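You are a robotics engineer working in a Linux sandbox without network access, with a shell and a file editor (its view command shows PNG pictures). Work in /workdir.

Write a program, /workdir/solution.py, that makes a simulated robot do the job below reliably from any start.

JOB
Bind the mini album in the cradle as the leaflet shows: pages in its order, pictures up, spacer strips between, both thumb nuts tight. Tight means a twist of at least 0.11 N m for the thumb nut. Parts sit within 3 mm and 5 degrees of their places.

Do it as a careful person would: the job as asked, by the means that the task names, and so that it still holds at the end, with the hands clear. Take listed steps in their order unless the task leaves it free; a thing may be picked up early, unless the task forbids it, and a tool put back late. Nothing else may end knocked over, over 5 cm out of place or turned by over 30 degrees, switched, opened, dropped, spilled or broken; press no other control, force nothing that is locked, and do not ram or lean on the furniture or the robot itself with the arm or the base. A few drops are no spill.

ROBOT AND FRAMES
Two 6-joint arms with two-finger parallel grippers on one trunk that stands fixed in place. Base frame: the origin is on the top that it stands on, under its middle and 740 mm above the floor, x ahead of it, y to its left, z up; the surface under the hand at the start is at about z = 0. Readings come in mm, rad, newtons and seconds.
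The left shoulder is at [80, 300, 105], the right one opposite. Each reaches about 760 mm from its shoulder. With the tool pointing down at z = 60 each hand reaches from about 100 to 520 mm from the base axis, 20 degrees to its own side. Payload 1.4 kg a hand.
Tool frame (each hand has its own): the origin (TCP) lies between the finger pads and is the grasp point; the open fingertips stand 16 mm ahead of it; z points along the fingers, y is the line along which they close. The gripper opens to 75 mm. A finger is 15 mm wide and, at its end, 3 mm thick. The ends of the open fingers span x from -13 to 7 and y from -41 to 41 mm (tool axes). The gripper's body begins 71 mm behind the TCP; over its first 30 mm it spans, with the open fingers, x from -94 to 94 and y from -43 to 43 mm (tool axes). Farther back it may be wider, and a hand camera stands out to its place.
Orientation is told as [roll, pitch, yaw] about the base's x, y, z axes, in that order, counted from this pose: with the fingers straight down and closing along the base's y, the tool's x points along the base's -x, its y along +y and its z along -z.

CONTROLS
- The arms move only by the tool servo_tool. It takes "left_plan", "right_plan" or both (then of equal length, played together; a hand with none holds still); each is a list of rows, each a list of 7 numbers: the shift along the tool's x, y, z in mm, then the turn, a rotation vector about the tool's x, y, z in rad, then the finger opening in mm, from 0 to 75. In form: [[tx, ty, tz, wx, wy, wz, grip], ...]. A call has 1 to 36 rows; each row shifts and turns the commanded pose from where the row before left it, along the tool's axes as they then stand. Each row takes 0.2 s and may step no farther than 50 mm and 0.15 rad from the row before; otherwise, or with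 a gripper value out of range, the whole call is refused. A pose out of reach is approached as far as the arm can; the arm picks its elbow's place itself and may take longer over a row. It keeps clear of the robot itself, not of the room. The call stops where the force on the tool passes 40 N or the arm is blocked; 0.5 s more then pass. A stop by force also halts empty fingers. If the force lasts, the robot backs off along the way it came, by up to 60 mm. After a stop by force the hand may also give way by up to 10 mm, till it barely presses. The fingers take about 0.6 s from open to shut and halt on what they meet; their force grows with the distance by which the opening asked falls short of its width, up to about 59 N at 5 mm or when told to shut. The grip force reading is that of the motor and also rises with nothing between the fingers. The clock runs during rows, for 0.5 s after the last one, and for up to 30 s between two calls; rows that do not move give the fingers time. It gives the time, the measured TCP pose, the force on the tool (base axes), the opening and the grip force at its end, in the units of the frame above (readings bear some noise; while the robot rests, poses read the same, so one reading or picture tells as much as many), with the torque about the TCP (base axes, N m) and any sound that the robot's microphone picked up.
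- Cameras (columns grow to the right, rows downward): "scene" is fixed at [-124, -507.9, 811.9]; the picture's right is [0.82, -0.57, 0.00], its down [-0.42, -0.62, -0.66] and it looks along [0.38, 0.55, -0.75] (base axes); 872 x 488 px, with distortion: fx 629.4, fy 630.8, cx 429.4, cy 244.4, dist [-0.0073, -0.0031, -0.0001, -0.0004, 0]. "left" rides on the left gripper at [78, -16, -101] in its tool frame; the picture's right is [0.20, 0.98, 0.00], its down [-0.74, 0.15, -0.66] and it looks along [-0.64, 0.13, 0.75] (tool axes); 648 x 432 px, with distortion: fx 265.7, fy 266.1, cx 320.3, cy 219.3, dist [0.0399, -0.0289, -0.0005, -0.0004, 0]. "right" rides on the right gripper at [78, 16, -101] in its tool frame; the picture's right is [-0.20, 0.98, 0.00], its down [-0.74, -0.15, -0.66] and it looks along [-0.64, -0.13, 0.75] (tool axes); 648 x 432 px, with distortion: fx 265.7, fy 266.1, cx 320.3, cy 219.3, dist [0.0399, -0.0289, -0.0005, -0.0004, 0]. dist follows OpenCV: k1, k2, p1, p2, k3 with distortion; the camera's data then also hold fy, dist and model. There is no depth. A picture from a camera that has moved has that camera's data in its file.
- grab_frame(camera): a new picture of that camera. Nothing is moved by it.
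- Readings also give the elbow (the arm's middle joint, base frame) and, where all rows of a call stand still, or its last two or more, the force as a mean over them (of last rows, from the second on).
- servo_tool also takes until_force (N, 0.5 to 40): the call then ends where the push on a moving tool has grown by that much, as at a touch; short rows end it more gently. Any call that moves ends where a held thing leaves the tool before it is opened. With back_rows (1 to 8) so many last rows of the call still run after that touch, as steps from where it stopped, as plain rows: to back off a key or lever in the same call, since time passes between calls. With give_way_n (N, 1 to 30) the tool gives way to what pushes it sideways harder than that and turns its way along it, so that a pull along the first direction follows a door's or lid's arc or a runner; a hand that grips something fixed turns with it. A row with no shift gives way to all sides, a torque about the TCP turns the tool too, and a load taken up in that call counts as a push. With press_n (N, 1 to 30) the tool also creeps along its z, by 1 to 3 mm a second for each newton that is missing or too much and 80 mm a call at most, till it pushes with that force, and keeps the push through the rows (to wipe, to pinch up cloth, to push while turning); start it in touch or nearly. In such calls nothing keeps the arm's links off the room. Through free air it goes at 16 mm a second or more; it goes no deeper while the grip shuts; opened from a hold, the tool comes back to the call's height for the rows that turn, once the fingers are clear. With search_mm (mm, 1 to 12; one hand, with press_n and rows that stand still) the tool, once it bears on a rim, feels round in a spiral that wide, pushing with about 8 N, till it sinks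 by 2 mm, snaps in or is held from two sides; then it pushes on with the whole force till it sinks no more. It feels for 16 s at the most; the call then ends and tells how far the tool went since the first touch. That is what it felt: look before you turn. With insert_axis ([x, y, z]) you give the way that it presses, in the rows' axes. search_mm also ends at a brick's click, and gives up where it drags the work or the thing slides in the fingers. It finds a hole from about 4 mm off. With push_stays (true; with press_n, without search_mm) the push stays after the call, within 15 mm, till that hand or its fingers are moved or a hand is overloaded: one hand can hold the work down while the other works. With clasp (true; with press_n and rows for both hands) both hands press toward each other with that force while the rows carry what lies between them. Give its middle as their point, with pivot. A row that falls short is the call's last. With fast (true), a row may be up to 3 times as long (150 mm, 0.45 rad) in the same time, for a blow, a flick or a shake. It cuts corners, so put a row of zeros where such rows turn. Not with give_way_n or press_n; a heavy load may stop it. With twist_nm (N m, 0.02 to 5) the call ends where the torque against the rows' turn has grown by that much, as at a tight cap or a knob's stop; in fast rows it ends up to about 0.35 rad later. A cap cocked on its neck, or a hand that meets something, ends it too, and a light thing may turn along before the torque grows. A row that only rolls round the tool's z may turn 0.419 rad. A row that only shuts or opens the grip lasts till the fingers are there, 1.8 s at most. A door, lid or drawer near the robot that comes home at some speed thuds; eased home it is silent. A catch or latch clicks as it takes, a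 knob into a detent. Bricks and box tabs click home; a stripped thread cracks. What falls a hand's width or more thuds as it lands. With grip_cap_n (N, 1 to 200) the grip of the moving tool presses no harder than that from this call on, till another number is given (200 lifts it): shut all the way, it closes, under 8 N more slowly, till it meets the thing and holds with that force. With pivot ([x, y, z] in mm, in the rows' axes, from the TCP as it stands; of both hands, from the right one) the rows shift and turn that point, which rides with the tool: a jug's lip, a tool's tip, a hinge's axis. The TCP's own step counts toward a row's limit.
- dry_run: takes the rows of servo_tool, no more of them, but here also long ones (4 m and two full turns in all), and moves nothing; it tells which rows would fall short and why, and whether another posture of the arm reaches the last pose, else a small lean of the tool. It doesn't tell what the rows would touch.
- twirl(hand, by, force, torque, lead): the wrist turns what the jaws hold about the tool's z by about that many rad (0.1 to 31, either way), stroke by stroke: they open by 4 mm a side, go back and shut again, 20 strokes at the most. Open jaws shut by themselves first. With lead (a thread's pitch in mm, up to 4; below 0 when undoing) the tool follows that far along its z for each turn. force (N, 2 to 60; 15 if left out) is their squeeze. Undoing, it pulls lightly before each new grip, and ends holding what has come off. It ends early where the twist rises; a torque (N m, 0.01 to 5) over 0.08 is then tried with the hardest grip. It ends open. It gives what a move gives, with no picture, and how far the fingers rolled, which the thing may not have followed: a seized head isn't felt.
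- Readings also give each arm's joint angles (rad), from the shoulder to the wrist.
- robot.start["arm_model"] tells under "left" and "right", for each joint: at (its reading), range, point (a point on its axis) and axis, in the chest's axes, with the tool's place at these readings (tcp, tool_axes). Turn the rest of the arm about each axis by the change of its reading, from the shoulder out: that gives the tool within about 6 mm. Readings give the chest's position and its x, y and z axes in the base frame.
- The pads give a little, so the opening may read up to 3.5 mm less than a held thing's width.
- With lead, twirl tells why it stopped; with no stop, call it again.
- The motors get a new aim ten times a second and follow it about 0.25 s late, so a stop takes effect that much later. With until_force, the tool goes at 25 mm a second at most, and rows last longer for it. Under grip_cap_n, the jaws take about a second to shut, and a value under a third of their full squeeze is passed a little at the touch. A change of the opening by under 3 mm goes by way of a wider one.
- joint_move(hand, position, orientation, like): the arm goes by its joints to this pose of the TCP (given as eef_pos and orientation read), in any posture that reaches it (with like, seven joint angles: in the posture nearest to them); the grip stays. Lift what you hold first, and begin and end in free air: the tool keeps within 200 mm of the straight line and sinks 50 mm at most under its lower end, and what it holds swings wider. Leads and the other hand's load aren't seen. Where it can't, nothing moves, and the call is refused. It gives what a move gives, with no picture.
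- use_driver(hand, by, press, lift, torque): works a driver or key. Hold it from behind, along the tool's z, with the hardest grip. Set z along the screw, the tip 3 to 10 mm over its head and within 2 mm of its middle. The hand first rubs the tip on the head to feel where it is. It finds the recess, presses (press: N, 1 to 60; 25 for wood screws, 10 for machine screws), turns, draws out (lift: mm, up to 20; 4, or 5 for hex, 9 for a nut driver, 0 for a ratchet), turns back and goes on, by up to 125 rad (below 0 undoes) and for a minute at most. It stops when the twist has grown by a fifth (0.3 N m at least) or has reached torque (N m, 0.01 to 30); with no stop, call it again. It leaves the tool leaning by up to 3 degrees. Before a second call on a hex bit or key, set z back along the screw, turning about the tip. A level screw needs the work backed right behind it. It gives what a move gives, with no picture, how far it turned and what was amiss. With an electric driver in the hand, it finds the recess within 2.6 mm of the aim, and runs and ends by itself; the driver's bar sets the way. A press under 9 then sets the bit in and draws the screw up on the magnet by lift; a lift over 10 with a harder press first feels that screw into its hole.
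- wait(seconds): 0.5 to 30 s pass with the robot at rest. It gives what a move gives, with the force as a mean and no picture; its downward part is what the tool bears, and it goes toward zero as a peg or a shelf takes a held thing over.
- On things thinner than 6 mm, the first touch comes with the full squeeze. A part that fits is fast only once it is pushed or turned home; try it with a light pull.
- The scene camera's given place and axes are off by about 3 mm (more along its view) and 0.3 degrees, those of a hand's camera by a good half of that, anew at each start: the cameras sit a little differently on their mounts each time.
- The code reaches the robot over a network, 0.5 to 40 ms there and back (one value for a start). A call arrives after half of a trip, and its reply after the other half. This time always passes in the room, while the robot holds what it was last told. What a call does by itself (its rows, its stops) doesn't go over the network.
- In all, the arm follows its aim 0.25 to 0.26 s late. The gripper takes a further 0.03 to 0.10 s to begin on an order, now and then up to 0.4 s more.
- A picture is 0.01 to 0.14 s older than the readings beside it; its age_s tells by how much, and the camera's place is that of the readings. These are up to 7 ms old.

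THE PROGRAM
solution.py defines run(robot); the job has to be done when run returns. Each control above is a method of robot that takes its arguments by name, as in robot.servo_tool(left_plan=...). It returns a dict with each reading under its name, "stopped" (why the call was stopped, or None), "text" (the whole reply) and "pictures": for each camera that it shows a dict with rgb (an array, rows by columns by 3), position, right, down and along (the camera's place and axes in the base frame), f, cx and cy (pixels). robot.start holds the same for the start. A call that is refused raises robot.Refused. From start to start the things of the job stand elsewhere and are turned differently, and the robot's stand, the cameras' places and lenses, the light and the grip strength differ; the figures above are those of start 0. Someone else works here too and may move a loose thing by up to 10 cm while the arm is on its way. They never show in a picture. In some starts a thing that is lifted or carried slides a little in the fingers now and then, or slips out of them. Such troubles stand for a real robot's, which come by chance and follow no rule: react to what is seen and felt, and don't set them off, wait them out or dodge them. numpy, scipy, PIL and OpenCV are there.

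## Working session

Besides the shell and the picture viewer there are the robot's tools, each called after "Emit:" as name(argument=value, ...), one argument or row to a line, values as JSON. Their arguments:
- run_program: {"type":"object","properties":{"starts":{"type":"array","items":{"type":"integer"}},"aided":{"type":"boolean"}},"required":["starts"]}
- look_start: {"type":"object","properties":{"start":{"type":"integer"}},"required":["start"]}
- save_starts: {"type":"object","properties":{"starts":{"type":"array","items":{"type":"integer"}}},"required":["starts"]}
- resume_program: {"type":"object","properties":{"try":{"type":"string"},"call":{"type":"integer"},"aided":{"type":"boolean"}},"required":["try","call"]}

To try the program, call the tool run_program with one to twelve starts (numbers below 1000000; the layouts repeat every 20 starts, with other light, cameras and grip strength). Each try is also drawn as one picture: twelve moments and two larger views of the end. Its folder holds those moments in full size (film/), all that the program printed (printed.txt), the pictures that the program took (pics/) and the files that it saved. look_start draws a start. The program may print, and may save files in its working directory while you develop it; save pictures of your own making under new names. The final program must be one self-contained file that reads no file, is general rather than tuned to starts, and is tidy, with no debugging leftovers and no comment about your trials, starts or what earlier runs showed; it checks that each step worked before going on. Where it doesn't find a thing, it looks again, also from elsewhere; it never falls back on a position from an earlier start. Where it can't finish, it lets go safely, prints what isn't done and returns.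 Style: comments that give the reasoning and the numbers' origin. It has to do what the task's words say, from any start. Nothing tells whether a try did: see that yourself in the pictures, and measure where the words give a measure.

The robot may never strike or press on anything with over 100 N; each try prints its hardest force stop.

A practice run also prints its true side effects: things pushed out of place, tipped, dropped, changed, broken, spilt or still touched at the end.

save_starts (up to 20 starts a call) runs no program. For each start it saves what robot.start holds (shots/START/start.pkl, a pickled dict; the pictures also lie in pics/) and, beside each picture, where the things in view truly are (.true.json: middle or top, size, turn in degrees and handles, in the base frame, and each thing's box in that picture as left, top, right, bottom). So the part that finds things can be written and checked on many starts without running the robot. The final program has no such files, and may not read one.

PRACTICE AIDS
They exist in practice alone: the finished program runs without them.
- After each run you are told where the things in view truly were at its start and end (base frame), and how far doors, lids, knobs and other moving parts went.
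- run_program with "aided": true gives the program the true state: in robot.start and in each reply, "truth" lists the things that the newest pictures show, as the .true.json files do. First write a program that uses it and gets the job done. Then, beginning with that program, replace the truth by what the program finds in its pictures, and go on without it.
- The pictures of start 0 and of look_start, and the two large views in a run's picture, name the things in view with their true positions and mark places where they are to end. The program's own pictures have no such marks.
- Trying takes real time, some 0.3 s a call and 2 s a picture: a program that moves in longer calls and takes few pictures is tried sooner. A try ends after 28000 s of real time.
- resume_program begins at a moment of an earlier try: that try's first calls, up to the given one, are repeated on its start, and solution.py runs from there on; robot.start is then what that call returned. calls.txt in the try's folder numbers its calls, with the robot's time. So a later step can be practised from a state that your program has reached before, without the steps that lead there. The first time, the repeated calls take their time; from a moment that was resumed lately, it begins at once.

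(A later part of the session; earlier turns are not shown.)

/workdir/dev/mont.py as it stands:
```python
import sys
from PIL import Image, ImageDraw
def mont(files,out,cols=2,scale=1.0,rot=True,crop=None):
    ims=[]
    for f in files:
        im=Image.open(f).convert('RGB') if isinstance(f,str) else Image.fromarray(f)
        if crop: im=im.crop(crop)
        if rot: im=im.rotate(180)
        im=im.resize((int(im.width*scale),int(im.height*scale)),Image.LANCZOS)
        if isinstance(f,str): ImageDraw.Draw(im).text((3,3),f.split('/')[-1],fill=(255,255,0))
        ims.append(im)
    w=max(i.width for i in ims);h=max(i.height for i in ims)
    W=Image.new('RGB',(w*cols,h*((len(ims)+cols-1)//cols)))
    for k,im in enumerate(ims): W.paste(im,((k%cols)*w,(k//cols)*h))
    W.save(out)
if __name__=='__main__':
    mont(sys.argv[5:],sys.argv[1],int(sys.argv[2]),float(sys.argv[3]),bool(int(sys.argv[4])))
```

```bash
cd /workdir; sed -n 290,325p src/70_job.py; cat src/40_edges.py src/65_leaflet.py src/80_run.py
```

```text
        part.pose, arm.in_hand, arm.load_share = result.pose, inverse(arm.pose) @ result.pose, result.share
        return view

    def reach_for(self, arm, part, grasp):
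        """Bring the open fingers down round the part."""
        def goal(height):
            pose = part.pose @ raised(grasp, height)
            return frame(arm.nearest(pose)[:3, :3], pose[:3, 3])

        arm.grip = part.width + 13
        self.travel(arm, goal(part.height + 27))
        self.see_lying(arm, part)
        for attempt in range(5):
            # The rests' cross-bars, 4 mm high, lie 9 mm beside the parts: the fingers close in before they pass them.
            free = arm.go(goal(0 if attempt else 4), pace=8, until_force=2 * TOUCH)
            self.see_lying(arm, part)
            error = (goal(0) - arm.pose)[:3, 3]
            note('grasp error', error, arm.read('contact_force'))
            if arm.presses or not free:
                if carry(inverse(part.pose) @ arm.pose, (0, 0, FINGERTIP))[2] > part.thick / 2 + 2:
                    raise Trouble(f"the fingers met something beside the {part.name}")
                return
            if attempt and abs(error[2]) < 0.9 + 0.2 * attempt and np.linalg.norm(error[:2]) < 1.2 + 0.3 * attempt:
                return
            arm.grip = part.width + 8

    def take(self, arm, part, grasp):
        self.reach_for(arm, part, grasp)
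        arm.set_grip(0, grip_cap_n=SQUEEZE)
        note('shut', arm.opening, arm.read('finger_force'))
        if not arm.spans(part):
            raise Trouble(f"the fingers did not close on the {part.name}")
        # Shutting centres and squares the part between the fingers.
        x, _, z = (inverse(arm.pose) @ part.pose)[:3, 3]
        arm.load, arm.in_hand, arm.load_share = part, frame(inverse(grasp)[:3, :3], (x, 0, z)), 1.0
        arm.taken_from = start = arm.pose
# ---------------------------------------------------------------------------
# Fitting a thing's edges to pictures
# ---------------------------------------------------------------------------
# An edge sample is one row: point (3), tangent (3), outward direction (3),
# polarity (+1 brighter outside, -1 darker outside, 0 either) and weight.

def segment(a, b, outward, polarity=0, weight=1.0, count=None):
    a, b = np.array(a, float), np.array(b, float)
    count = count or max(2, int(np.linalg.norm(b - a) / 2.5))
    points = a + (b - a) * ((np.arange(count) + 0.5) / count)[:, None]
    return np.c_[points, np.tile(np.r_[unit(b - a), outward, polarity, weight], (count, 1))]


def circle(x, y, z, radius, polarity=0, weight=1.0, count=20):
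    angle = np.arange(count) * 2 * np.pi / count
    out = np.c_[np.cos(angle), np.sin(angle), np.zeros(count)]
    return np.c_[out * radius + (x, y, z), np.cross(UP, out), out, np.tile((polarity, weight), (count, 1))]


def rectangle(x0, x1, y0, y1, z, polarity=0, weight=1.0, corner=2.5):
    """The four sides, without the rounded corners."""
    return np.vstack([segment((x0 + corner, y0, z), (x1 - corner, y0, z), (0, -1, 0), polarity, weight),
                      segment((x0 + corner, y1, z), (x1 - corner, y1, z), (0, 1, 0), polarity, weight),
                      segment((x0, y0 + corner, z), (x0, y1 - corner, z), (-1, 0, 0), polarity, weight),
                      segment((x1, y0 + corner, z), (x1, y1 - corner, z), (1, 0, 0), polarity, weight)])


def cone_sides(axis, low, high, eye):
    """The two outlines of a slim upright cone as seen from the eye; low and high are (height, radius)."""
    toward = np.r_[eye[:2] - axis, 0]
    graze = np.arccos(min(low[1] / np.linalg.norm(toward), 1.0))
    rows = []
    for side in (-1, 1):
        out = turn(UP * side * graze) @ unit(toward)
        rows.append(segment(*(out * radius + (*axis, z) for z, radius in (low, high)), out,
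                            count=int((high[0] - low[0]) / 1.5)))
    return np.vstack(rows)


def facing(rows, eye):
    """Which samples have their outward side turned toward the eye."""
    return ((eye - rows[:, :3]) * rows[:, 6:9]).sum(1) > 0


def hidden(points, eye, boxes):
    """Which points lie behind any of the boxes (pose, low corner, high corner)."""
    result = np.zeros(len(points), bool)
    for pose, low, high in boxes:
        back = inverse(pose)
        start, way = carry(back, points), carry(back, eye) - carry(back, points)
        way = np.where(np.abs(way) < 1e-9, 1e-9, way)
        a, b = (np.array(low) - start) / way, (np.array(high) - start) / way
        enter, leave = np.minimum(a, b).max(1), np.maximum(a, b).min(1)
        result |= (leave > np.maximum(enter, 0.002)) & (enter < 1)
    return result


def find_edges(view, rows, pose, reach):
    """Look across each sample for the nearest clear edge, within reach pixels.

    Gives the rows in view, their pixel normals, the found pixels and the edges' steepness.
    """
    points = carry(pose, rows[:, :3])
    uv = view.pixels(points)
    along = unit(view.pixels(points + 0.1 * rows[:, 3:6] @ pose[:3, :3].T) - uv)
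    normal = np.c_[-along[:, 1], along[:, 0]]
    outward = view.pixels(points + 0.1 * rows[:, 6:9] @ pose[:3, :3].T) - uv
    normal *= np.where((normal * outward).sum(1) < 0, -1, 1)[:, None]
    keep = view.shows(uv, 4) & view.shows(uv + 2 * normal) & view.shows(uv - 2 * normal)
    rows, uv, normal = rows[keep], uv[keep], normal[keep]
    if not len(rows):
        return rows, normal, uv, np.zeros(0)
    steps = np.arange(-reach - 1, reach + 1.01, 0.5)
    profile = view.colours(uv[:, None] + steps[:, None] * normal[:, None])
    slope = profile[:, 2:] - profile[:, :-2]
    steep = np.sqrt((slope ** 2).mean(2))
    steep[slope.sum(2) * rows[:, 9:10] < 0] = 0
    steps = steps[1:-1]
    peak = (steep[:, 1:-1] >= steep[:, :-2]) & (steep[:, 1:-1] > steep[:, 2:])
    merit = np.sqrt(steep[:, 1:-1]) * peak * np.exp(-0.5 * (steps[1:-1] / (0.7 * reach)) ** 2)
    best, index = merit.argmax(1) + 1, np.arange(len(rows))
    before, top, after = (steep[index, best + k] for k in (-1, 0, 1))
    offset = steps[best] + 0.25 * (before - after) / np.minimum(before - 2 * top + after, -1e-6)
    found = merit.max(1) > 0
    return rows, normal, uv + np.where(found, offset, 0)[:, None] * normal, top * found


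Fit = namedtuple("Fit", "pose share count")  # share: of the samples in view, those that met an edge


def fit(edges, views, guess, leeway, boxes=(), reaches=(6, 4, 3, 2, 2)):
    """Move a thing from the guess until its edges, edges(eye), lie on those of the pictures.

    leeway: how far the guess may be off along and about the thing's own axes (6 numbers).
    """
    pose, leeway = guess.copy(), np.asarray(leeway, float)
    share = count = 0
    for reach in reaches:
        matches = []
        for view in views:
            rows = edges(carry(inverse(pose), view.eye))
            rows = rows[~hidden(carry(pose, rows[:, :3]), view.eye, boxes)]
            match = find_edges(view, rows, pose, reach)
            if len(match[0]):
                matches.append((view, *match))
        if not matches:
            return Fit(pose, 0.0, 0)
        for scale in np.array([0.6, 0.4, 0.25]) * reach:
            off = inverse(guess) @ pose
            normal_matrix = np.diag(1 / leeway ** 2)
            gradient = np.r_[off[:3, 3], turn_vector(off[:3, :3])] / leeway ** 2
            met = count = 0
            for view, rows, normal, found, steep in matches:
                points = carry(pose, rows[:, :3])
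                uv = view.pixels(points)
                error = ((uv - found) * normal).sum(1)
                slope = np.stack([((view.pixels(points + 0.05 * axis) - uv) * normal).sum(1) / 0.05
                                  for axis in pose[:3, :3].T], 1).clip(-20, 20)
                jacobian = np.c_[slope, np.cross(rows[:, :3], slope)]
                # An edge of 8 grey levels a pixel is found about as well as any; neighbouring
                # samples share their errors, so each counts as good to only about a pixel.
                weight = rows[:, 10] * np.minimum(steep / 8, 1) ** 2 / (1 + (error / scale) ** 2) ** 2
                normal_matrix += (jacobian * weight[:, None]).T @ jacobian
                gradient += jacobian.T @ (weight * error)
                met += np.sum((np.abs(error) < 0.9) & (steep > 2.0))
                count += len(rows)
            step = -np.linalg.solve(normal_matrix, gradient)
            pose = pose @ frame(turn(step[3:]), step[:3])
            share = met / count
    return Fit(pose, share, count)


def fit_about(pivot, edges, views, guess, leeway, boxes=()):
    """Like fit(), with the leeway reckoned at another point of the thing."""
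    offset = np.r_[pivot, np.zeros(8)]
    result = fit(lambda eye: edges(eye + pivot) - offset, views, guess @ shift(*pivot), leeway, boxes)
    return result._replace(pose=result.pose @ inverse(shift(*pivot)))
# ---------------------------------------------------------------------------
# The leaflet
# ---------------------------------------------------------------------------

PAGE_COLOURS = ("red", "yellow", "green", "blue")
# The steps stand five to a row, 78 mm apart, in rows 82 mm apart. Steps 4, 6, 8 and 10 add a page.
PAGE_STEPS = [(-82 * ((step - 1) // 5), -78 * ((step - 1) % 5)) for step in (4, 6, 8, 10)]


def page_order(views, mat):
    """The pages' colours in the order of the leaflet's steps, or None if they are not plain.

    A step draws its new part in full colour over the faded earlier ones: a page shows as a bar
    of about 40 x 5 mm that sinks a little to the right, with blank paper above it.
    """
    # The sheet stands some 25 mm behind the mat and leans back by 25 degrees; x runs up it, y to the left.
    sheet = mat @ frame(turn((0, np.radians(-65), 0)), (MAT_HALF[0] + 25, 0, -MAT_TOP)) @ shift(170)
    up, left = np.mgrid[-14:15, -20:21]
    bar, above = (np.abs(up - 0.15 * left - height) < 2.5 for height in (0, 9))
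    strength = {name: np.zeros((301, 601)) for name in PAGE_COLOURS}
    for view in views:
        colours, seen, _ = view.plan(sheet, 150, 300, 1.0)
        if not seen.any():
            continue
        logs = np.log(colours.clip(0) / np.median(colours[seen], axis=0) + 0.15)
        hue = np.stack([logs[..., 0] - logs[..., 1], logs[..., 2] - logs[..., 1]], -1)
        blank = cv2.filter2D(np.exp(logs.mean(-1)).clip(0, 0.9) / 0.9, -1, above / above.sum()) ** 3
        for name in PAGE_COLOURS:
            way = unit(np.array(COLOURS[name][:2]))
            pure = (hue @ way - 1.5 * np.abs(hue @ (way[1], -way[0]))).clip(0, 0.6) * seen
            bars = ndimage.maximum_filter(cv2.filter2D(pure, -1, bar / bar.sum()) * blank, 15)
            strength[name] = np.maximum(strength[name], bars)
    # An order is as good as its weakest page, wherever the sheet's steps are laid on the pictures.
    offsets = np.array(PAGE_STEPS) - PAGE_STEPS[2]
    shifted = {(name, k): ndimage.shift(strength[name], -offset, order=0)
               for name in PAGE_COLOURS for k, offset in enumerate(offsets)}
    (second, _), (best, order) = sorted((np.min([shifted[name, k] for k, name in enumerate(order)], 0).max(), order)
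                                        for order in permutations(PAGE_COLOURS))[-2:]
    return order if best > max(0.05, 2 * second) else None
def run(robot):
    job = Job(robot)
    for step in (job.bind, job.clear_hands):
        try:
            step()
        except (Trouble, robot.Refused, ValueError) as trouble:  # a fit without a solution raises the last
            print(f"Stopped: {trouble}.")
    if job.missing:
        print("Not done: " + ", ".join(part.name for part in job.missing) + ".")
    else:
        print("The album is bound and both nuts are tight.")
```

```bash
cd /workdir; cat src/60_things.py
```

```text
# ---------------------------------------------------------------------------
# The things of the job. Sizes are measured in pictures located by the grid.
# ---------------------------------------------------------------------------
# A thing's frame lies in the middle of its underside: x along its length, y toward its holes, z up.

RAIL_TOP = 20.0      # the drying rests stand 12 mm high on the mat
POST_X, POST_Y = 35.0, 19.0
POST_TOP = 44.0      # above the post cover's underside

# Colours as log(red / green), log(blue / green) and log brightness, each relative to the mat's,
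# which takes out the light and the camera's cast; then the spread of the hue and of the brightness.
COLOURS = {"red": (1.17, -0.24, -0.3, 0.25, 0.8), "yellow": (0.27, -1.25, 0.05, 0.25, 0.8),
           "green": (-0.59, -0.44, -0.55, 0.2, 0.8), "blue": (-0.5, 0.33, -0.1, 0.2, 0.8),
           "brown": (0.35, -0.49, 0.1, 0.08, 0.8), "wood": (0.22, -0.34, 0.25, 0.07, 0.8),
           "dark": (0.1, 0.02, -1.0, 0.08, 0.45), "pale": (0.02, -0.15, 0.5, 0.16, 0.35),
           "teal": (-0.17, -0.01, -0.35, 0.08, 0.6), "brass": (0.32, -1.1, -0.2, 0.28, 1.0)}


def likeness(colours, white, name):
    """From 0 to 1: how much like the named colour these are, where a grey thing has the colour white."""
    red, blue, bright, hue_spread, bright_spread = COLOURS[name]
    logs = np.log((colours.clip(0) + 5) / (white + 5))
    hue = np.hypot(logs[..., 0] - logs[..., 1] - red, logs[..., 2] - logs[..., 1] - blue) / hue_spread
    return np.exp(-0.5 * (hue ** 4 + ((logs.mean(-1) - bright) / bright_spread) ** 4))


def post_edges(x, above, eye):
    """A post's outline above some height; its last 7 mm taper to a tip of 2 mm radius."""
    rows = [circle(x, POST_Y, POST_TOP, 2.0, count=12),
            cone_sides((x, POST_Y), (POST_TOP - 7, 2.95), (POST_TOP - 1, 2.15), eye)]
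    if above < POST_TOP - 10:
        rows.append(cone_sides((x, POST_Y), (above + 1, 2.95), (POST_TOP - 7, 2.95), eye))
    return np.vstack(rows)


class Thing:
    name = "thing"
    period = 2 * np.pi                 # the turn after which it looks the same
    supports = (RAIL_TOP, MAT_TOP)     # heights at which it may lie
    holes = ((-POST_X, POST_Y, 0), (POST_X, POST_Y, 0))
    rim = POST_TOP                     # the height in the album at which it may catch on its way down
    play = 1.8                         # how far beside its place it may seem to be once it is past the rim
    least_count = 50                   # so many samples of its edges must be in view
    least_share = 0.62                 # with the right pose over 75 % of them meet an edge, by chance about half
    least_held_share = 0.62            # the same between the fingers
    slip = (3, 0.6, 3, 0.03, 0.08, 0.02)  # leeway in the fingers: it may slide and pivot between them
    tumble = (8, 8, 12, 0.35, 0.2, 0.15)  # leeway from where its colours lie, after a fall
    half, thick, height = (0.0, 0.0), 0.0, 0.0
    faces = ()                         # seen from above: colour, x from, x to, y from, y to
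    bulges = ()                        # boxes (low corner, high corner) that may hide its own edges

    def __init__(self):
        self.pose = None
        self.misses = 0  # attempts at it that went wrong
        self.seat = shift(y=POST_Y - self.holes[0][1])  # its place in the album's frame, but for the height

    @property
    def face_height(self):
        return self.thick

    @property
    def leads(self):
        """The points of its underside that must get past the rim."""
        return self.holes

    @property
    def width(self):
        return 2 * self.half[1]

    def outline(self, eye):
        raise NotImplementedError

    def edges(self, eye):
        rows = self.outline(eye)
        return rows[~hidden(rows[:, :3], eye, [(np.eye(4), *box) for box in self.bulges])]

    def board(self):
        return rectangle(-self.half[0], self.half[0], -self.half[1], self.half[1], self.thick)

    def hole_rims(self):
        return np.vstack([circle(x, y, self.thick, 3.45, count=16) for x, y, _ in self.holes])

    def pattern(self, x, y):
        """For each of its colours, weights of these points: positive where it belongs, negative up to 6 mm round it."""
        near = (np.abs(x) < self.half[0] + 6) & (np.abs(y) < self.half[1] + 6)
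        wanted = {face[0]: np.zeros(x.shape, bool) for face in self.faces if face[0]}
        for colour, x0, x1, y0, y1 in self.faces:
            for name in wanted:
                wanted[name][(x > x0) & (x < x1) & (y > y0) & (y < y1)] = name == colour
        return {name: np.float32((inside / inside.sum() - (near & ~inside) / (near & ~inside).sum()) / len(wanted))
                for name, inside in wanted.items()}

    def is_shown_by(self, result):
        return result.share > self.least_share and result.count >= self.least_count

    def covers(self, pose):
        return self.pose is not None and np.all(np.abs((inverse(self.pose) @ pose)[:2, 3]) < self.half)

    def boxes(self, pose):
        """What it hides of other things, with a margin for the blur of its own edges."""
        half = np.array(self.half) + 0.8
        return [(pose, (*-half, 0), (*half, self.thick)), *((pose, *box) for box in self.bulges)]


class Page(Thing):
    half, thick, height = (55.0, 29.0), 2.4, 6.0
    bulges = (((-46.8, -24.8, 2.4), (46.8, 3.8, 5.9)),)  # the picture stands proud of the page

    def __init__(self, colour):
        super().__init__()
        self.colour, self.name = colour, f"{colour} page"
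        self.faces = ((colour, -55, 55, -29, 29), (None, -47, 47, -25, 4))

    def outline(self, eye):
        return np.vstack([self.board(), self.hole_rims(), rectangle(-47, 47, -25, 4, self.height, -1)])


class Strip(Thing):
    name, period = "spacer strip", np.pi
    holes = ((-POST_X, 0, 0), (POST_X, 0, 0))
    half, thick, height = (55.0, 10.0), 4.0, 4.0
    faces = (("brown", -55, 55, -10, 10),)

    def outline(self, eye):
        return np.vstack([self.board(), self.hole_rims()])


class PostCover(Thing):
    name = "post cover"
    half, thick, height = (57.0, 30.0), 3.0, POST_TOP
    rim, leads = 6.0, ((-57, 0, 0), (57, 0, 0))  # its ends go between the cradle's walls
    faces = (("dark", -57, 57, -30, 30), ("pale", -47, 47, -25, 4))
    bulges = (((-46.8, -24.8, 3.0), (46.8, 3.8, 6.5)),)

    def outline(self, eye):
        return np.vstack([self.board(), rectangle(-47, 47, -25, 4, 6.6, -1),
                          *(post_edges(x, self.thick, eye) for x in (-POST_X, POST_X))])


class PatternedCover(Thing):
    name = "patterned cover"
    half, thick, height = (57.0, 30.0), 3.0, 3.0
    faces = (("dark", -57, 57, 8, 30), ("pale", -57, 57, -30, 8))

    def outline(self, eye):
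        """Its sides are as dark as its spine, so along the spine's near sides it is the lower edge that shows."""
        board = self.board()
        board[facing(board, eye) & (board[:, 1] > 8), 2] = 0.4
        return np.vstack([board, self.hole_rims(), segment((-55, 8.1, 3), (55, 8.1, 3), (0, 1, 0), -1)])


class Nut(Thing):
    """A knurled head, 20 mm across and 8 mm high, on a narrow collar."""

    name, period, supports = "thumb nut", 0.0, (MAT_TOP,)
    holes = ((0, 0, 0),)
    half, thick, height = (10.0, 10.0), 12.0, 12.0
    # Its thread takes hold at the first touch of the post's tip. Lifted from there it would lift the
    # album, so that it counts as being on with a wide margin.
    rim, play = POST_TOP + 3, 3.0
    # It mirrors the dark gripper, so that much of its outline fades against the dark spine.
    least_count, least_share, least_held_share = 20, 0.5, 0.25
    slip = (0.02, 0.3, 3, 0.002, 0.002, 0.002)  # it is too small to show its distance, and slides only downward
    tumble = (5, 5, 12, 0.002, 0.002, 0.002)
    faces = (("brass", -9, 9, -9, 9),)
    views = ()  # the newest pictures of it on its post, since it was last turned

    def outline(self, eye):
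        """Its silhouette and hole. The near top edge is left out: its bevel glints now light, now dark."""
        top, foot = circle(0, 0, 11.7, 9.9, count=48), circle(0, 0, 3.7, 9.75, count=48)
        return np.vstack([top[~facing(top, eye)], foot[facing(foot, eye)], circle(0, 0, 12, 3.05, count=8),
                          cone_sides((0, 0), (4, 9.85), (11.5, 9.85), eye)])


class Cradle(Thing):
    name, period, supports = "cradle", np.pi, (MAT_TOP,)
    half, thick, height = (74.5, 50.8), 10.0, 30.0
    face_height = 22.0
    ledge = 24.0  # the post cover rests this high, between two wooden blocks with walls round it
    faces = (("teal", -75, 75, -50, 50), ("wood", -66, -40, -38, 38), ("wood", 40, 66, -38, 38))
    bulges = tuple((np.minimum(*corners) + 0.2, np.maximum(*corners) - 0.2)
                   for low, high in (((40, -38, 10), (65.5, 38, ledge)), ((57.7, -38, 10), (65.5, 38, 29)),
                                     ((40, 32, 10), (65.5, 38, 29)), ((40, -38, 10), (65.5, -32, 29)))
                   for corners in (np.array([low, high]), np.array([low, high]) * (-1, 1, 1)))

    def outline(self, eye):
        """The edges of base and walls; their bevels make the walls look half a millimetre lower."""
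        rows = [rectangle(-self.half[0], self.half[0], -self.half[1], self.half[1], 10, weight=0.1)]
        for end in (-1, 1):
            rows += [segment((65.6 * end, -36, 29.4), (65.6 * end, 36, 29.4), (end, 0, 0)),
                     segment((57.6 * end, -30, 29.4), (57.6 * end, 30, 29.4), (-end, 0, 0)),
                     segment((39.8 * end, -30, self.ledge), (39.8 * end, 30, self.ledge), (-end, 0, 0))]
            for side in (-1, 1):
                rows += [segment((41 * end, 38 * side, 29.6), (65 * end, 38 * side, 29.6), (0, side, 0)),
                         segment((41 * end, 32 * side, 29.6), (57 * end, 32 * side, 29.6), (0, -side, 0))]
        return np.vstack(rows)


class Album:
    """The post cover with what is stacked on it so far, in the post cover's frame."""

    def __init__(self):
        self.pose = None
        self.parts = []
        self.nuts = []  # those that are tight

    @property
    def thick(self):
        return sum(part.thick for part in self.parts)

    @property
    def free_posts(self):
        return [x for x in (-POST_X, POST_X) if all(nut.seat[0, 3] != x for nut in self.nuts)]

    def place_of(self, part, height):
        return self.pose @ raised(part.seat, height)

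    def spears(self, part):
        """Whether a post stands in one of the part's holes."""
        x, y, z = carry(inverse(self.pose) @ part.pose, part.holes).T
        return bool(self.parts) and np.any((np.hypot(np.abs(x) - POST_X, y - POST_Y) < 4) & (z < POST_TOP))

    def misfit(self, part, height):
        """How far the part's leads lie beside their places at the most, and how high each is above that height."""
        errors = carry(part.pose, part.leads) - carry(self.place_of(part, height), part.leads)
        return np.linalg.norm(errors[:, :2], axis=1).max(), errors[:, 2]

    def marks(self, eye):
        """The outlines of the posts, or of the nuts on them."""
        rows = [post_edges(x, self.thick, eye) for x in self.free_posts]
        for nut in self.nuts:
            place = np.r_[nut.seat[:2, 3], self.thick]
            rows.append(nut.edges(eye - place) + np.r_[place, np.zeros(8)])
        return np.vstack(rows)


def colour_maps(names, views, plane, half_x, half_y, cell):
    """For each colour, a map of it on the plane from all views; steep looks count most."""
    sums, total = dict.fromkeys(names, 0.0), 1e-6
    for view in views:
        colours, seen, points = view.plan(plane, half_x, half_y, cell)
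        weight = seen * (unit(view.eye - points) @ plane[:3, 2]).clip(0) ** 8
        total = total + weight
        for name in names:
            sums[name] = sums[name] + weight * likeness(colours, view.mat_colour, name)
    return {name: (sums[name] / total).astype(np.float32) for name in names}, points


def colour_matches(thing, views, plane):
    """Scores and poses on the plane, best first, at which the colours lie as on the thing's face."""
    cell = 2.0
    steps = int(np.hypot(*thing.half) / cell + 6)
    x, y = np.mgrid[-steps:steps + 1, -steps:steps + 1] * cell
    maps, points = colour_maps(thing.pattern(x, y), views, plane, *(MAT_HALF + 40), cell)
    yaws = np.arange(0, max(thing.period, 0.01), np.radians(4))
    scores = np.zeros((len(yaws), *points.shape[:2]), np.float32)
    for score, yaw in zip(scores, yaws):
        pattern = thing.pattern(np.cos(yaw) * x + np.sin(yaw) * y, np.cos(yaw) * y - np.sin(yaw) * x)
        for name, weights in pattern.items():
            score += cv2.filter2D(maps[name], -1, weights, borderType=cv2.BORDER_CONSTANT)
    best = scores.max(0)
    peaks = np.argwhere((best == ndimage.maximum_filter(best, 13)) & (best > 0.25))
    return [(best[i, j], level(*points[i, j], yaw_of(plane) + yaws[scores[:, i, j].argmax()]))
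            for i, j in sorted(peaks, key=lambda p: -best[p[0], p[1]])[:8]]


def colour_fit(thing, views, guess):
    """The pose of the thing's face, at any height and tilt, that suits the colours best (a cross-entropy search)."""
    x, y = np.meshgrid(*(np.linspace(-half - 5.5, half + 5.5, int(half / 3) + 12) for half in thing.half))
    face, pattern = np.c_[x.ravel(), y.ravel(), np.zeros(x.size)], thing.pattern(x.ravel(), y.ravel())
    maps = [(view, np.float32(likeness(view.soft, view.mat_colour, name) * view.free), weights)
            for view in views for name, weights in pattern.items()]
    mean, spread, random = np.zeros(6), np.array(thing.tumble), np.random.default_rng(0)
    for _ in range(16):
        trials = mean + spread * random.standard_normal((160, 6))
        points = np.array([carry(guess @ frame(turn(trial[3:]), trial[:3]), face) for trial in trials])
        scores = sum(cv2.remap(likes, np.float32(view.pixels(points)), None, cv2.INTER_LINEAR) @ weights
                     for view, likes, weights in maps)
        best = trials[np.argsort(-scores)[:16]]
        mean, spread = best.mean(0), (spread + best.std(0)) / 2
    return guess @ frame(turn(mean[3:]), mean[:3])


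LYING = (4, 4, 0.2, 0.003, 0.003, 0.06)  # leeway of a thing that lies flat at a known height
ON_POSTS = (1, 1, 3, 0.05, 0.05, 0.02)   # and of one that may have caught anywhere on the posts


def fit_around(thing, views, guess, leeway, boxes=(), enough=0.75):
    """Like fit(), but if too few samples meet an edge, try again from all round the guess.

    A fit finds its way from some 2 mm off, so only the directions with more leeway need new starts.
    """
    best = fit(thing.edges, views, guess, leeway, boxes)
    if best.share < enough:
        levers = (1, 1, 1, thing.half[1], thing.half[0], 0)
        for start in product(*((-1.25 * free, 0, 1.25 * free) if free * lever > 2 else (0,)
                               for free, lever in zip(leeway, levers))):
            if any(start):
                result = fit(thing.edges, views, guess @ frame(turn(start[3:]), start[:3]), leeway, boxes)
                if result.share > best.share + 0.02 and result.count >= thing.least_count:
                    best = result
    return best


def nearest_views(views, pose, count=3):
    return sorted(views, key=lambda view: np.linalg.norm(view.eye - pose[:3, 3]))[:count]


def fit_freely(thing, views, guess):
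    """Like fit(), for a thing that may lie aslant at any height; that takes pictures from several sides."""
    return fit(thing.edges, views, guess, np.array(thing.tumble) / 3, reaches=(8, 6, 4, 3, 2, 2))


def search(thing, views, mat, support, taken=(), margin=0.0):
    """The poses, best first, where colours and edges fit the thing lying at that height, clear of those taken.

    margin: by how much the fit must be better than just passable, as it is for a thing in plain view.
    """
    found = []
    for score, pose in colour_matches(thing, views, raised(mat, support + thing.face_height - MAT_TOP)):
        if not any(other.covers(pose) for other in taken):
            near = nearest_views(views, pose)
            result = fit_around(thing, near, raised(pose, -thing.face_height), LYING)
            if thing.is_shown_by(result) and result.share > thing.least_share + margin:
                aslant = fit_freely(thing, near, result.pose)
                note('search', thing.name, result.share, aslant.share, difference(result.pose, aslant.pose))
                found.append((score + result.share, (aslant if aslant.share > result.share + 0.12 else result).pose))
    return [pose for _, pose in sorted(found, key=lambda pair: -pair[0])]


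def search_fallen(thing, views, mat, others):
    """The best pose of a thing that may have fallen onto anything, apart from the others of its kind."""
    def is_new(pose):
        return all(np.linalg.norm((pose - other.pose)[:2, 3]) > 6 for other in others if other.pose is not None)

    found = []
    for height in (15, 35, 60):  # about on the rests, on the cradle, on the album
        matches = [face for _, face in colour_matches(thing, views, raised(mat, height)) if is_new(face)]
        for face in matches[:3]:
            near = nearest_views(views, face, 5)
            result = fit_freely(thing, near, colour_fit(thing, near, face) @ shift(z=-thing.face_height))
            # Steeper than 50 degrees, the gripper's body would meet the table before the fingers met the thing.
            if thing.is_shown_by(result) and is_new(result.pose) and tilt_of(result.pose) < 0.9:
                found.append(result)
    return max(found, key=lambda result: result.share).pose if found else None
```

```bash
cd /workdir; cat src/50_arm.py; cat dev/lib.py dev/hooks.py
```

```text
# ---------------------------------------------------------------------------
# The arms
# ---------------------------------------------------------------------------

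WIDE_OPEN = 75.0
AT_LIMIT = 0.06   # rad that a joint should keep from its end, to leave room for corrections
TOUCH = 8.0       # N; the joints' friction alone makes the vertical force read up to 4 N
FINGERTIP = 16.0  # the fingertips stand this far ahead of the TCP

# The fingers' outlines as the hand's camera sees them, measured in pictures: which finger (-1 on
# the camera's side), both ends (tool axes, y outward from the finger's inner face), outward direction.
FINGER_LINES = [(-1, (7.1, 2.7, 11.5), (7.4, 6.9, -13.0), (0, 1, 0)),
                (-1, (7.8, 9.6, -20.5), (7.8, 22.3, -51.0), (0, 1, 0)),
                (1, (8.0, 1.5, 11.5), (8.0, 6.0, -14.0), (0, 1, 0)),
                (1, (8.1, 8.7, -20.5), (8.2, 18.8, -45.0), (0, 1, 0)),
                (-1, (-9.4, -0.4, 9.5), (-52.9, 2.3, -38.5), (-1, 0, 0)),
                (1, (-9.4, -0.4, 9.5), (-52.9, 2.3, -38.5), (-1, 0, 0)),
                (1, (-2.0, 0.0, 15.1), (3.0, 0.0, 15.1), (0, 0, 1))]
FINGER_HULLS = [[(8, 0, 15), (8, 2.5, 15), (-6, 0, 15), (8, 9.5, -20), (8, 0, -20), (-36, 0, -20)],
                [(8, 9.5, -20), (8, 0, -20), (-36, 0, -20), (8, 27, -56), (10, 27, -70), (-75, 0, -62)]]


class Chain:
    """An arm's joints and links, as robot.start tells them."""

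    TURNING = [0, 1, 3, 4, 5, 6]  # the third of the seven joints is fixed

    def __init__(self, start, name):
        model = start["arm_model"][name]
        chest = frame(nearest_rotation(np.array(start["chest axes"]).T), start["chest position"])
        self.at = np.array(model["at"])[self.TURNING]
        self.low, self.high = (np.array(model["range"])[self.TURNING] + (0.02, -0.02)).T
        self.low[2] = 0.45  # with the elbow straighter than this, the arm is hard to steer
        self.points = carry(chest, model["point"])[self.TURNING]
        self.axes = unit(np.array(model["axis"])[self.TURNING] @ chest[:3, :3].T)
        self.tool = chest @ frame(nearest_rotation(np.array(model["tool_axes"]).T), model["tcp"])

    def pose(self, joints):
        """The tool's pose, and how it changes with each joint (6 x 6)."""
        pose, axes, points = np.eye(4), [], []
        for axis, point, angle in zip(self.axes, self.points, joints - self.at):
            axes.append(pose[:3, :3] @ axis)
            points.append(carry(pose, point))
            rotation = turn(axis * angle)
            pose = pose @ frame(rotation, point - rotation @ point)
        pose = pose @ self.tool
        return pose, np.c_[np.cross(axes, pose[:3, 3] - points), axes].T


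class TrueChain:
    """Where the tool truly is at given joint readings, learnt from the pictures of the mat.

    The unknowns: each joint's zero (6), the arm's foot's shift (3) and turn (3), and the sag of
    shoulder and elbow (2). Their usual values and spreads come from calibrating against the grid.
    """

    USUAL = np.r_[np.radians([0, 0.45, 0.3, 0, 0, 0]), 0, 0, 0, np.radians([0, -1.1, 0, 0.3, 0.3])]
    SPREAD = np.r_[np.radians([1, 1, 1, 5, 2, 3]), 20, 12, 6, np.radians([0.5, 0.6, 1, 0.3, 0.3])]
    SCATTER = np.array([0.6, 0.6, 0.6, 0.004, 0.004, 0.004])  # backlash that no model explains

    def __init__(self, chain):
        self.chain = chain
        self.errors = self.USUAL.copy()
        self.covariance = np.diag(self.SPREAD ** 2)
        self.rest = np.zeros(6)  # what the model left unexplained in the newest picture

    def model(self, joints):
        """The pose, and how it changes with the joints and with the unknowns."""
        levers = -self.chain.pose(joints)[1][2, 1:3] / 300
        joints = joints + self.errors[:6] + np.r_[0, self.errors[12:] * levers, 0, 0, 0]
        pose, by_joint = self.chain.pose(joints)
        foot, rotation = self.chain.points[0], turn(self.errors[9:12])
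        by_foot = np.eye(6)
        by_foot[:3, 3:] = np.cross(np.eye(3), pose[:3, 3] - foot).T
        pose = frame(rotation, foot - rotation @ foot + self.errors[6:9]) @ pose
        return pose, by_joint, np.c_[by_joint, by_foot, by_joint[:, 1:3] * levers]

    def pose(self, joints):
        return moved(self.model(joints)[0], self.rest)

    def doubt(self, joints):
        """By how many mm the predicted place may be off."""
        slope = self.model(joints)[2][:3]
        return 1 + np.sqrt(np.trace(slope @ self.covariance @ slope.T))

    def learn(self, sightings):
        """Fit the unknowns to pairs of joint readings and true poses, the newest last."""
        for _ in range(2 if len(sightings) > 8 else 4):
            normal_matrix = np.diag(1 / self.SPREAD ** 2)
            gradient = (self.USUAL - self.errors) / self.SPREAD ** 2
            for joints, seen in sightings:
                pose, _, slope = self.model(joints)
                slope = slope / self.SCATTER[:, None]
                normal_matrix += slope.T @ slope
                gradient += slope.T @ (difference(pose, seen) / self.SCATTER)
            self.covariance = np.linalg.inv(normal_matrix)
            self.errors = self.errors + self.covariance @ gradient
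        self.rest = difference(self.model(joints)[0], seen)

    def solve(self, goal, joints):
        """The readings near the given ones that put the tool there; at a joint's limit the turn gives way."""
        weight = np.array([1, 1, 1, 40, 40, 10])
        for _ in range(25):
            pose, slope, _ = self.model(joints)
            error = difference(moved(pose, self.rest), goal) * weight
            # The rows below the slope damp the step, which a nearly straight elbow would blow up.
            low, high = np.maximum(self.chain.low - joints, -0.25), np.minimum(self.chain.high - joints, 0.25)
            step = lsq_linear(np.vstack([slope * weight[:, None], 4 * np.eye(6)]), np.r_[error, np.zeros(6)],
                              (low, high), method="bvls").x
            joints = joints + step
            if np.abs(step).max() < 2e-4:
                break
        return joints

    def posture(self, goal, joints):
        """Like solve(), for a goal that may lie far off: first aim the shoulder and the wrist's roll."""
        joints, foot = joints.copy(), self.chain.points[0]
        now, then = (np.arctan2(*(pose[:3, 3] - foot)[1::-1]) for pose in (self.pose(joints), goal))
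        joints[0] += wrap(then - now) * np.sign(self.chain.axes[0, 2])
        pose, slope, _ = self.model(joints)
        roll = yaw_of(inverse(pose) @ goal) * np.sign(slope[3:, 5] @ pose[:3, 2])
        joints[5] = wrap(joints[5] + roll)
        return self.solve(goal, np.clip(joints, self.chain.low, self.chain.high))


class Arm:
    """One arm with its gripper and camera. All poses are true ones, not those that it reads."""

    def __init__(self, robot, name):
        self.robot, self.name = robot, name
        self.side = 1 if name == "left" else -1
        self.chain = Chain(robot.start, name)
        self.true = TrueChain(self.chain)
        self.reading = robot.start
        self.command = self.read_pose()  # the rows of servo_tool go on from the last commanded pose
        self.grip = WIDE_OPEN
        self.mat = None
        self.told_mount = inverse(self.command) @ View(robot.start["pictures"][name]).told
        self.mount = self.told_mount
        self.finger_views, self.sightings = [], []
        self.load = self.in_hand = None  # what it holds, and that thing's pose in the tool's frame
        self.load_share = 1.0            # how well the load's edges fitted in the last picture
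        self.taken_from = None           # where the load lay

    def read(self, what):
        return np.array(self.reading[f"{self.name}_{what}"], float)

    def read_pose(self):
        rotation = Rotation.from_euler("xyz", self.read("orientation")).as_matrix()
        return frame(rotation, self.read("eef_pos")) @ FINGERS_DOWN

    @property
    def joints(self):
        """The angles read in steps of 0.1 degrees, or 0.7 mm at the tool; the tool's pose reads finer."""
        joints = self.read("joint angles")[Chain.TURNING]
        pose, slope = self.chain.pose(joints)
        return joints + np.linalg.solve(slope, difference(pose, self.read_pose())).clip(-0.01, 0.01)

    @property
    def pose(self):
        return self.true.pose(self.joints)

    @property
    def opening(self):
        return float(self.read("opening"))

    @property
    def presses(self):
        """Whether something holds the tool up."""
        return self.read("contact_force")[2] > TOUCH

    def spans(self, thing):
        """Whether the shut fingers stand as far apart as the thing is wide; the pads give by up to 3.5 mm."""
        return thing.width - 4.5 < self.opening < thing.width + 1.5

    def bearing(self, pose):
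        """The direction in which a place lies from the arm's foot."""
        return np.arctan2(*(pose[:3, 3] - self.chain.points[0])[1::-1])

    def distance(self, pose):
        return np.linalg.norm((pose[:3, 3] - self.chain.points[0])[:2])

    def nearest(self, goal):
        """The pose that the tool would reach when sent to the goal."""
        return self.true.pose(self.true.posture(goal, self.joints))

    def strain(self, goal):
        """0 for a pose well within reach, AT_LIMIT where a joint is at its end, then plus the rad that it misses by.

        A nearly straight elbow counts as well, for small moves then turn the joints far.
        """
        joints = self.true.posture(goal, self.joints)
        error = difference(goal, self.true.pose(joints))
        margin = np.minimum(joints - self.chain.low, self.chain.high - joints).min()
        return (np.linalg.norm(error[3:]) + np.linalg.norm(error[:3]) / 100
                + max(0, AT_LIMIT - margin) + 0.15 * max(0, 0.9 - joints[2]))

    def meets_itself(self, *goals):
        """Close to the arm's foot, the gripper's wide body may meet it."""
        poses = [self.command, *self.route(goals, 40)[::-3][::-1]]
        rows = [[*(difference(a, b).reshape(2, 3) @ a[:3, :3]).ravel(), self.grip] for a, b in zip(poses, poses[1:])]
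        return "robot's body" in self.robot.dry_run(**{self.name + "_plan": np.array(rows).tolist()})["text"]

    # -- moving --

    def route(self, goals, pace):
        """Poses as the arm reads them, pace mm apart, that lead along straight lines through the goals."""
        path, joints = [], self.joints
        for goal in goals:
            end = self.true.posture(goal, joints)
            a, b = self.true.pose(joints)[:3, 3], self.true.pose(end)[:3, 3]
            swing = np.linalg.norm(self.true.model(joints)[1][3:] @ (end - joints))
            count = int(np.ceil(max(np.linalg.norm(b - a) / pace, swing / 0.11, 1)))
            for part in np.arange(1, count + 1) / count:
                between = np.clip(joints + part * (end - joints), self.chain.low, self.chain.high)
                between = self.true.solve(frame(self.true.pose(between)[:3, :3], a + part * (b - a)), between)
                path.append(self.chain.pose(between)[0])
            joints = end
        return path

    def go(self, *goals, pace=35.0, **options):
        """Move through the goals, pace mm a row. Tells whether nothing stopped it."""
        path = self.route(goals, pace)
        lag = difference(self.chain.pose(self.joints)[0], self.command)
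        shares = np.linspace(1, 0, len(path) + 1)[1:]
        done = self.play([moved(pose, lag * share) for pose, share in zip(path, shares)], **options)
        if done and not self.presses:
            # The tool comes to rest about 1 mm off its command. Half of that is new with each move and
            # half lasts (sag, friction), so the next moves allow for a running mean of it.
            self.command = moved(self.command, 0.4 * difference(self.command, self.read_pose()))
        return done

    def play(self, poses, **options):
        """Send poses, as the arm reads them, in rows of 50 mm and 0.15 rad at most (fast ones 0.45 rad)."""
        rows, most_turn = [], 0.44 if options.get("fast") else 0.145
        for pose in poses:
            change = difference(self.command, pose)
            count = int(max(np.linalg.norm(change[:3]) / 48, np.linalg.norm(change[3:]) / most_turn)) + 1
            for left in range(count, 0, -1):
                change = difference(self.command, pose).reshape(2, 3) @ self.command[:3, :3] / left
                step, swing = change[0].round(1), change[1].round(4)  # the robot rounds them so
                rows.append([*step, *swing, self.grip])
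                self.command = self.command @ frame(turn(swing), step)
        for first in range(0, len(rows), 36):
            plan = np.array(rows[first:first + 36]).tolist()
            self.reading = self.robot.servo_tool(**{self.name + "_plan": plan}, **options)
            if self.reading["stopped"]:
                break
        astray = difference(self.command, self.read_pose())
        if self.reading["stopped"] or np.linalg.norm(astray[:3]) > 8 or np.linalg.norm(astray[3:]) > 0.06:
            self.command = self.read_pose()  # as the robot does after a stop, or a row that fell short
        return not self.reading["stopped"] and np.linalg.norm(astray[:3]) < 20

    def swivel(self, start, axis, angle, pace, **options):
        """From the pose `start`, turn about the vertical through a point, pace rad a row.

        The TCP lies beside the last joint's axis, so the whole arm takes part, and its errors would
        lead a plain roll some millimetres astray.
        """
        path, joints = [], self.joints
        for part in np.linspace(0, angle, int(abs(angle) / pace) + 2)[1:]:
            joints = self.true.solve(level(*axis, part) @ shift(*-axis) @ start, joints)
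            path.append(self.chain.pose(joints)[0])
        self.play(path, **options)

    def set_grip(self, opening, **options):
        self.grip = float(np.clip(opening, 0, WIDE_OPEN))
        self.play([self.command], **options)

    # -- seeing --

    def finger_frames(self, opening):
        """For each finger, how to take points from its table into the tool's frame."""
        sides = {finger: finger * self.side for finger in (-1, 1)}
        return {finger: frame(np.diag([1, y, 1]), (0, y * opening / 2, 0)) for finger, y in sides.items()}

    def calibrate_mount(self, view):
        """The camera sits up to 5 mm off its told place; the open fingers in its pictures show where."""
        view = copy(view)
        view.pose = self.told_mount
        self.finger_views.append(view)
        frames = self.finger_frames(WIDE_OPEN)
        rows = np.vstack([segment(*carry(frames[finger], (a, b)), frames[finger][:3, :3] @ out, 1)
                          for finger, a, b, out in FINGER_LINES])
        result = fit(lambda eye: rows, self.finger_views, np.eye(4), (2, 1.2, 2, 0.002, 0.002, 0.002),
                     reaches=(10, 7, 5, 3, 2, 2))
        self.mount = inverse(result.pose) @ self.told_mount

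    def free_pixels(self, view):
        """The mask of what the gripper leaves in view."""
        reach = max(45, self.opening / 2 + 27)
        hulls = [carry(place, hull) for place in self.finger_frames(self.opening).values() for hull in FINGER_HULLS]
        hulls.append([(x, y * reach, z) for x, z in ((10, -60), (-75, -60), (10, -90), (-75, -110)) for y in (-1, 1)])
        free = np.ones(view.rgb.shape[:2], np.uint8)
        for hull in hulls:
            local = carry(inverse(self.mount), hull)
            uv = local[:, :2] / local[:, 2:] * view.focal + view.centre
            cv2.fillConvexPoly(free, cv2.convexHull(np.round(uv).astype(np.int32)), 0)
        return cv2.erode(free, np.ones((7, 7), np.uint8))

    def mask_in(self, scene):
        """Mark what the arm hides from the scene camera; its links are up to 120 mm thick, its gripper 190."""
        pose = self.read_pose()
        corners = np.array([self.chain.points[0] * (1, 1, 0), self.chain.points[1], self.read("elbow"),
                            carry(pose, (0, 0, -210)), carry(pose, (0, 0, -70))])
        for a, b, radius in zip(corners, corners[1:], (60, 60, 60, 95)):
            for point in np.linspace(a, b, 10):
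                size = radius * scene.focal[0] / np.linalg.norm(point - scene.eye)
                cv2.circle(scene.free, scene.pixels(point).astype(int).tolist(), int(size), 0, -1)

    def look(self):
        """A new picture. If view.sure, the grid in it has told where the camera and the tool are."""
        view = View(self.robot.grab_frame(camera=self.name)["pictures"][self.name])
        if self.opening > WIDE_OPEN - 0.5 and len(self.finger_views) < 5:
            self.calibrate_mount(view)
        view.free = self.free_pixels(view)
        # Before anything is learnt, the place that the tool reads is the best guess.
        expected = self.pose if self.sightings else self.read_pose()
        doubt = self.true.doubt(self.joints) if self.sightings else 12.0

        def guess(rotation):
            axes = expected[:3, :3] if rotation is None else rotation @ self.mount[:3, :3].T
            return frame(axes, expected[:3, 3]) @ self.mount

        camera = locate_camera(view, self.mat, guess, doubt)
        view.sure = camera is not None
        view.pose = camera if view.sure else guess(None)
        if view.sure:
            # Of several sightings in one posture only the newest counts.
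            self.sightings = [old for old in self.sightings[-40:] if np.abs(old[0] - self.joints).max() > 0.15]
            self.sightings.append((self.joints, camera))
            self.true.learn([(joints, seen @ inverse(self.mount)) for joints, seen in self.sightings])
        return view
import glob,pickle,sys
for _f in sorted(glob.glob('/workdir/src/[0-9]*.py')): exec(compile(open(_f).read(),_f,'exec'))
from mont import mont
np.set_printoptions(precision=2,suppress=True,linewidth=200)
def calviews(s):
    am,log=pickle.load(open(f'/workdir/runs/004_start{s}/log.pkl','rb')); _,loc=pickle.load(open(f'/workdir/dev/loc{s}.pkl','rb'))
    out={}
    for k,h,tag,r,p0,R0,p,R,i in loc:
        if tag in('small','rot'): continue
        c=View(log[k][2]['pictures'][h]); c.pose=frame(R,p); c.r=r; c.h=h; c.tag=tag; out[k]=c
    return out
def overlay(view,items,sc=4,pad=12,gain=1.3,rot=True,box=None):
    """items: (rows,pose)"""
    uvs=[view.pixels(carry(T,r[:,:3])) for r,T in items]
    a=np.vstack(uvs); a=a[np.all((a>0)&(a<view.size),1)]
    lo=np.maximum(a.min(0)-pad,0).astype(int); hi=np.minimum(a.max(0)+pad,view.size).astype(int)
    if box: lo,hi=np.array(box[:2]),np.array(box[2:])
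    im=cv2.resize(np.clip(view.rgb[lo[1]:hi[1],lo[0]:hi[0]]*gain,0,255).astype(np.uint8),None,fx=sc,fy=sc,interpolation=cv2.INTER_CUBIC)
    for k,uv in enumerate(uvs):
        for p in uv[view.shows(uv)]: cv2.circle(im,tuple(np.round(((p-lo+.5)*sc-.5)*16).astype(int)),14,[(0,255,0),(255,0,255),(0,255,255)][k%3],-1,cv2.LINE_AA,4)
    return im[::-1,::-1].copy() if rot else im
def loadviews(run,only=None):
    import os
    L=sum((pickle.load(open(f,'rb')) for f in sorted(glob.glob(f'/workdir/runs/{run}/views*.pkl'))),[]); out=[]
    for k,d in enumerate(L):
        if only is not None and k not in only: out.append(None); continue
        v=View.__new__(View); v.rgb=cv2.imdecode(d['rgb'],1).astype(np.float32); v.soft=cv2.GaussianBlur(v.rgb,(0,0),.6); v.size=np.array(v.rgb.shape[1::-1])
        v.focal,v.centre,v.dist=d['lens']; v.free=np.unpackbits(d['free']).reshape(v.rgb.shape[:2]); v.index=k
        for a in d:
            if a not in('rgb','lens','free'): setattr(v,a,d[a])
        out.append(v)
    return out
def u8(a,g=1): return (np.asarray(a)*g).clip(0,255).astype(np.uint8)
import pickle, time, sys, traceback, io, os
np.set_printoptions(precision=2, suppress=True, linewidth=200)
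LOG = []
class Counting:
    def __init__(self, robot, n=0):
        self.robot, self.n, self.start, self.Refused, self.truth = robot, n, robot.start, robot.Refused, None
        self.clock = 0
    def __getattr__(self, name):
        f = getattr(self.robot, name)
        def call(**k):
            self.n += 1
            r = f(**k)
            if 'truth' in r: self.truth = r['truth']
            if 'clock' in r: self.clock = r['clock']
            if r.get('stopped'): note('STOP', name, r['stopped'])
            m = [l for l in r.get('text', '').split('\n') if 'sound' in l.lower() or 'heard' in l.lower()]
            if m or name == 'twirl': note('TEXT', name, m if name != 'twirl' else r['text'][:400])
            return r
        return call
ROBOT = None
_look = Arm.look
def _logged_look(self, *a, **k):
    view = _look(self, *a, **k)
    f = sys._getframe(1)
    view.index = len(LOG)
    LOG.append(dict(h=self.name, rgb=cv2.imencode('.png', view.rgb.astype(np.uint8))[1], lens=(view.focal, view.centre, view.dist), pose=view.pose, told=view.told,
                    free=np.packbits(view.free), sure=view.sure, mat_colour=view.mat_colour, mount=self.mount, opening=self.opening, tool=self.pose, mat=self.mat,
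                    where=f.f_code.co_name + '<' + f.f_back.f_code.co_name, clock=self.reading['clock'], truth=ROBOT.truth, call=ROBOT.n,
                    in_hand=self.in_hand, load=self.load and self.load.name, joints=self.joints))
    return view
Arm.look = _logged_look
def save_log():
    for k in range(0, len(LOG), 70): pickle.dump(LOG[k:k + 70], open('views%02d.pkl' % (k // 70), 'wb'))
NOTES = open('notes.txt', 'w')
def note(*a):
    def f(x):
        if isinstance(x, np.ndarray) and x.shape == (6,) and a[0] not in ('guide',): x = x * [1, 1, 1, 57.3, 57.3, 57.3]
        return '%.2f' % x if isinstance(x, float) else ' '.join(str(x).split())
    print('#%d c%d %.0fs' % (len(LOG) - 1, ROBOT.n, ROBOT.clock), *map(f, a), file=NOTES, flush=True)
class _P(pickle.Pickler):
    def persistent_id(self, obj):
        if isinstance(obj, type) and globals().get(obj.__name__) is obj and obj.__module__ == __name__: return obj.__name__
        if isinstance(obj, Counting): return '@robot'
class _U(pickle.Unpickler):
    def persistent_load(self, pid):
        return ROBOT if pid == '@robot' else None if pid == '@none' else globals()[pid]
def save_state(job, tag=''):
    readings = [a.reading for a in job.arms]
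    for a in job.arms: a.reading = {k: v for k, v in a.reading.items() if k != 'pictures'}; a.finger_views = a.finger_views if len(a.finger_views) < 5 else [None] * 5
    _P(open('state_%d.pkl' % ROBOT.n, 'wb')).dump(job)
    note('STATE', ROBOT.n, tag)
def load_state(run, call):
    return _U(open(f'/workdir/runs/{run}/state_{call}.pkl', 'rb')).load()
def true_of(thing):
    t = ROBOT.truth or []
    t = t['things'] if isinstance(t, dict) else t
    key = thing.name if 'cover' in thing.name else thing.name.split()[-1]
    t = [x for x in t if x['name'].endswith(key)]
    if not t or thing.pose is None: return None
    x = min(t, key=lambda x: np.linalg.norm(np.array(x['centre']) - thing.pose[:3, 3] - (0, 0, thing.height / 2)))
    return x['centre'], x['yaw'], x['tilt'], x['foot_top_z']
_persist = Job.persist
def _logged_persist(self, step, part):
    save_state(self, part.name)
    _persist(self, step, part)
    note('TRUE', true_of(part), part.pose[:3, 3])
Job.persist = _logged_persist
_see_nut = Job.see_nut
def _logged_nut(self, arm, nut):
    _see_nut(self, arm, nut)
    if ROBOT.truth: note('true', true_of(nut))
Job.see_nut = _logged_nut
```

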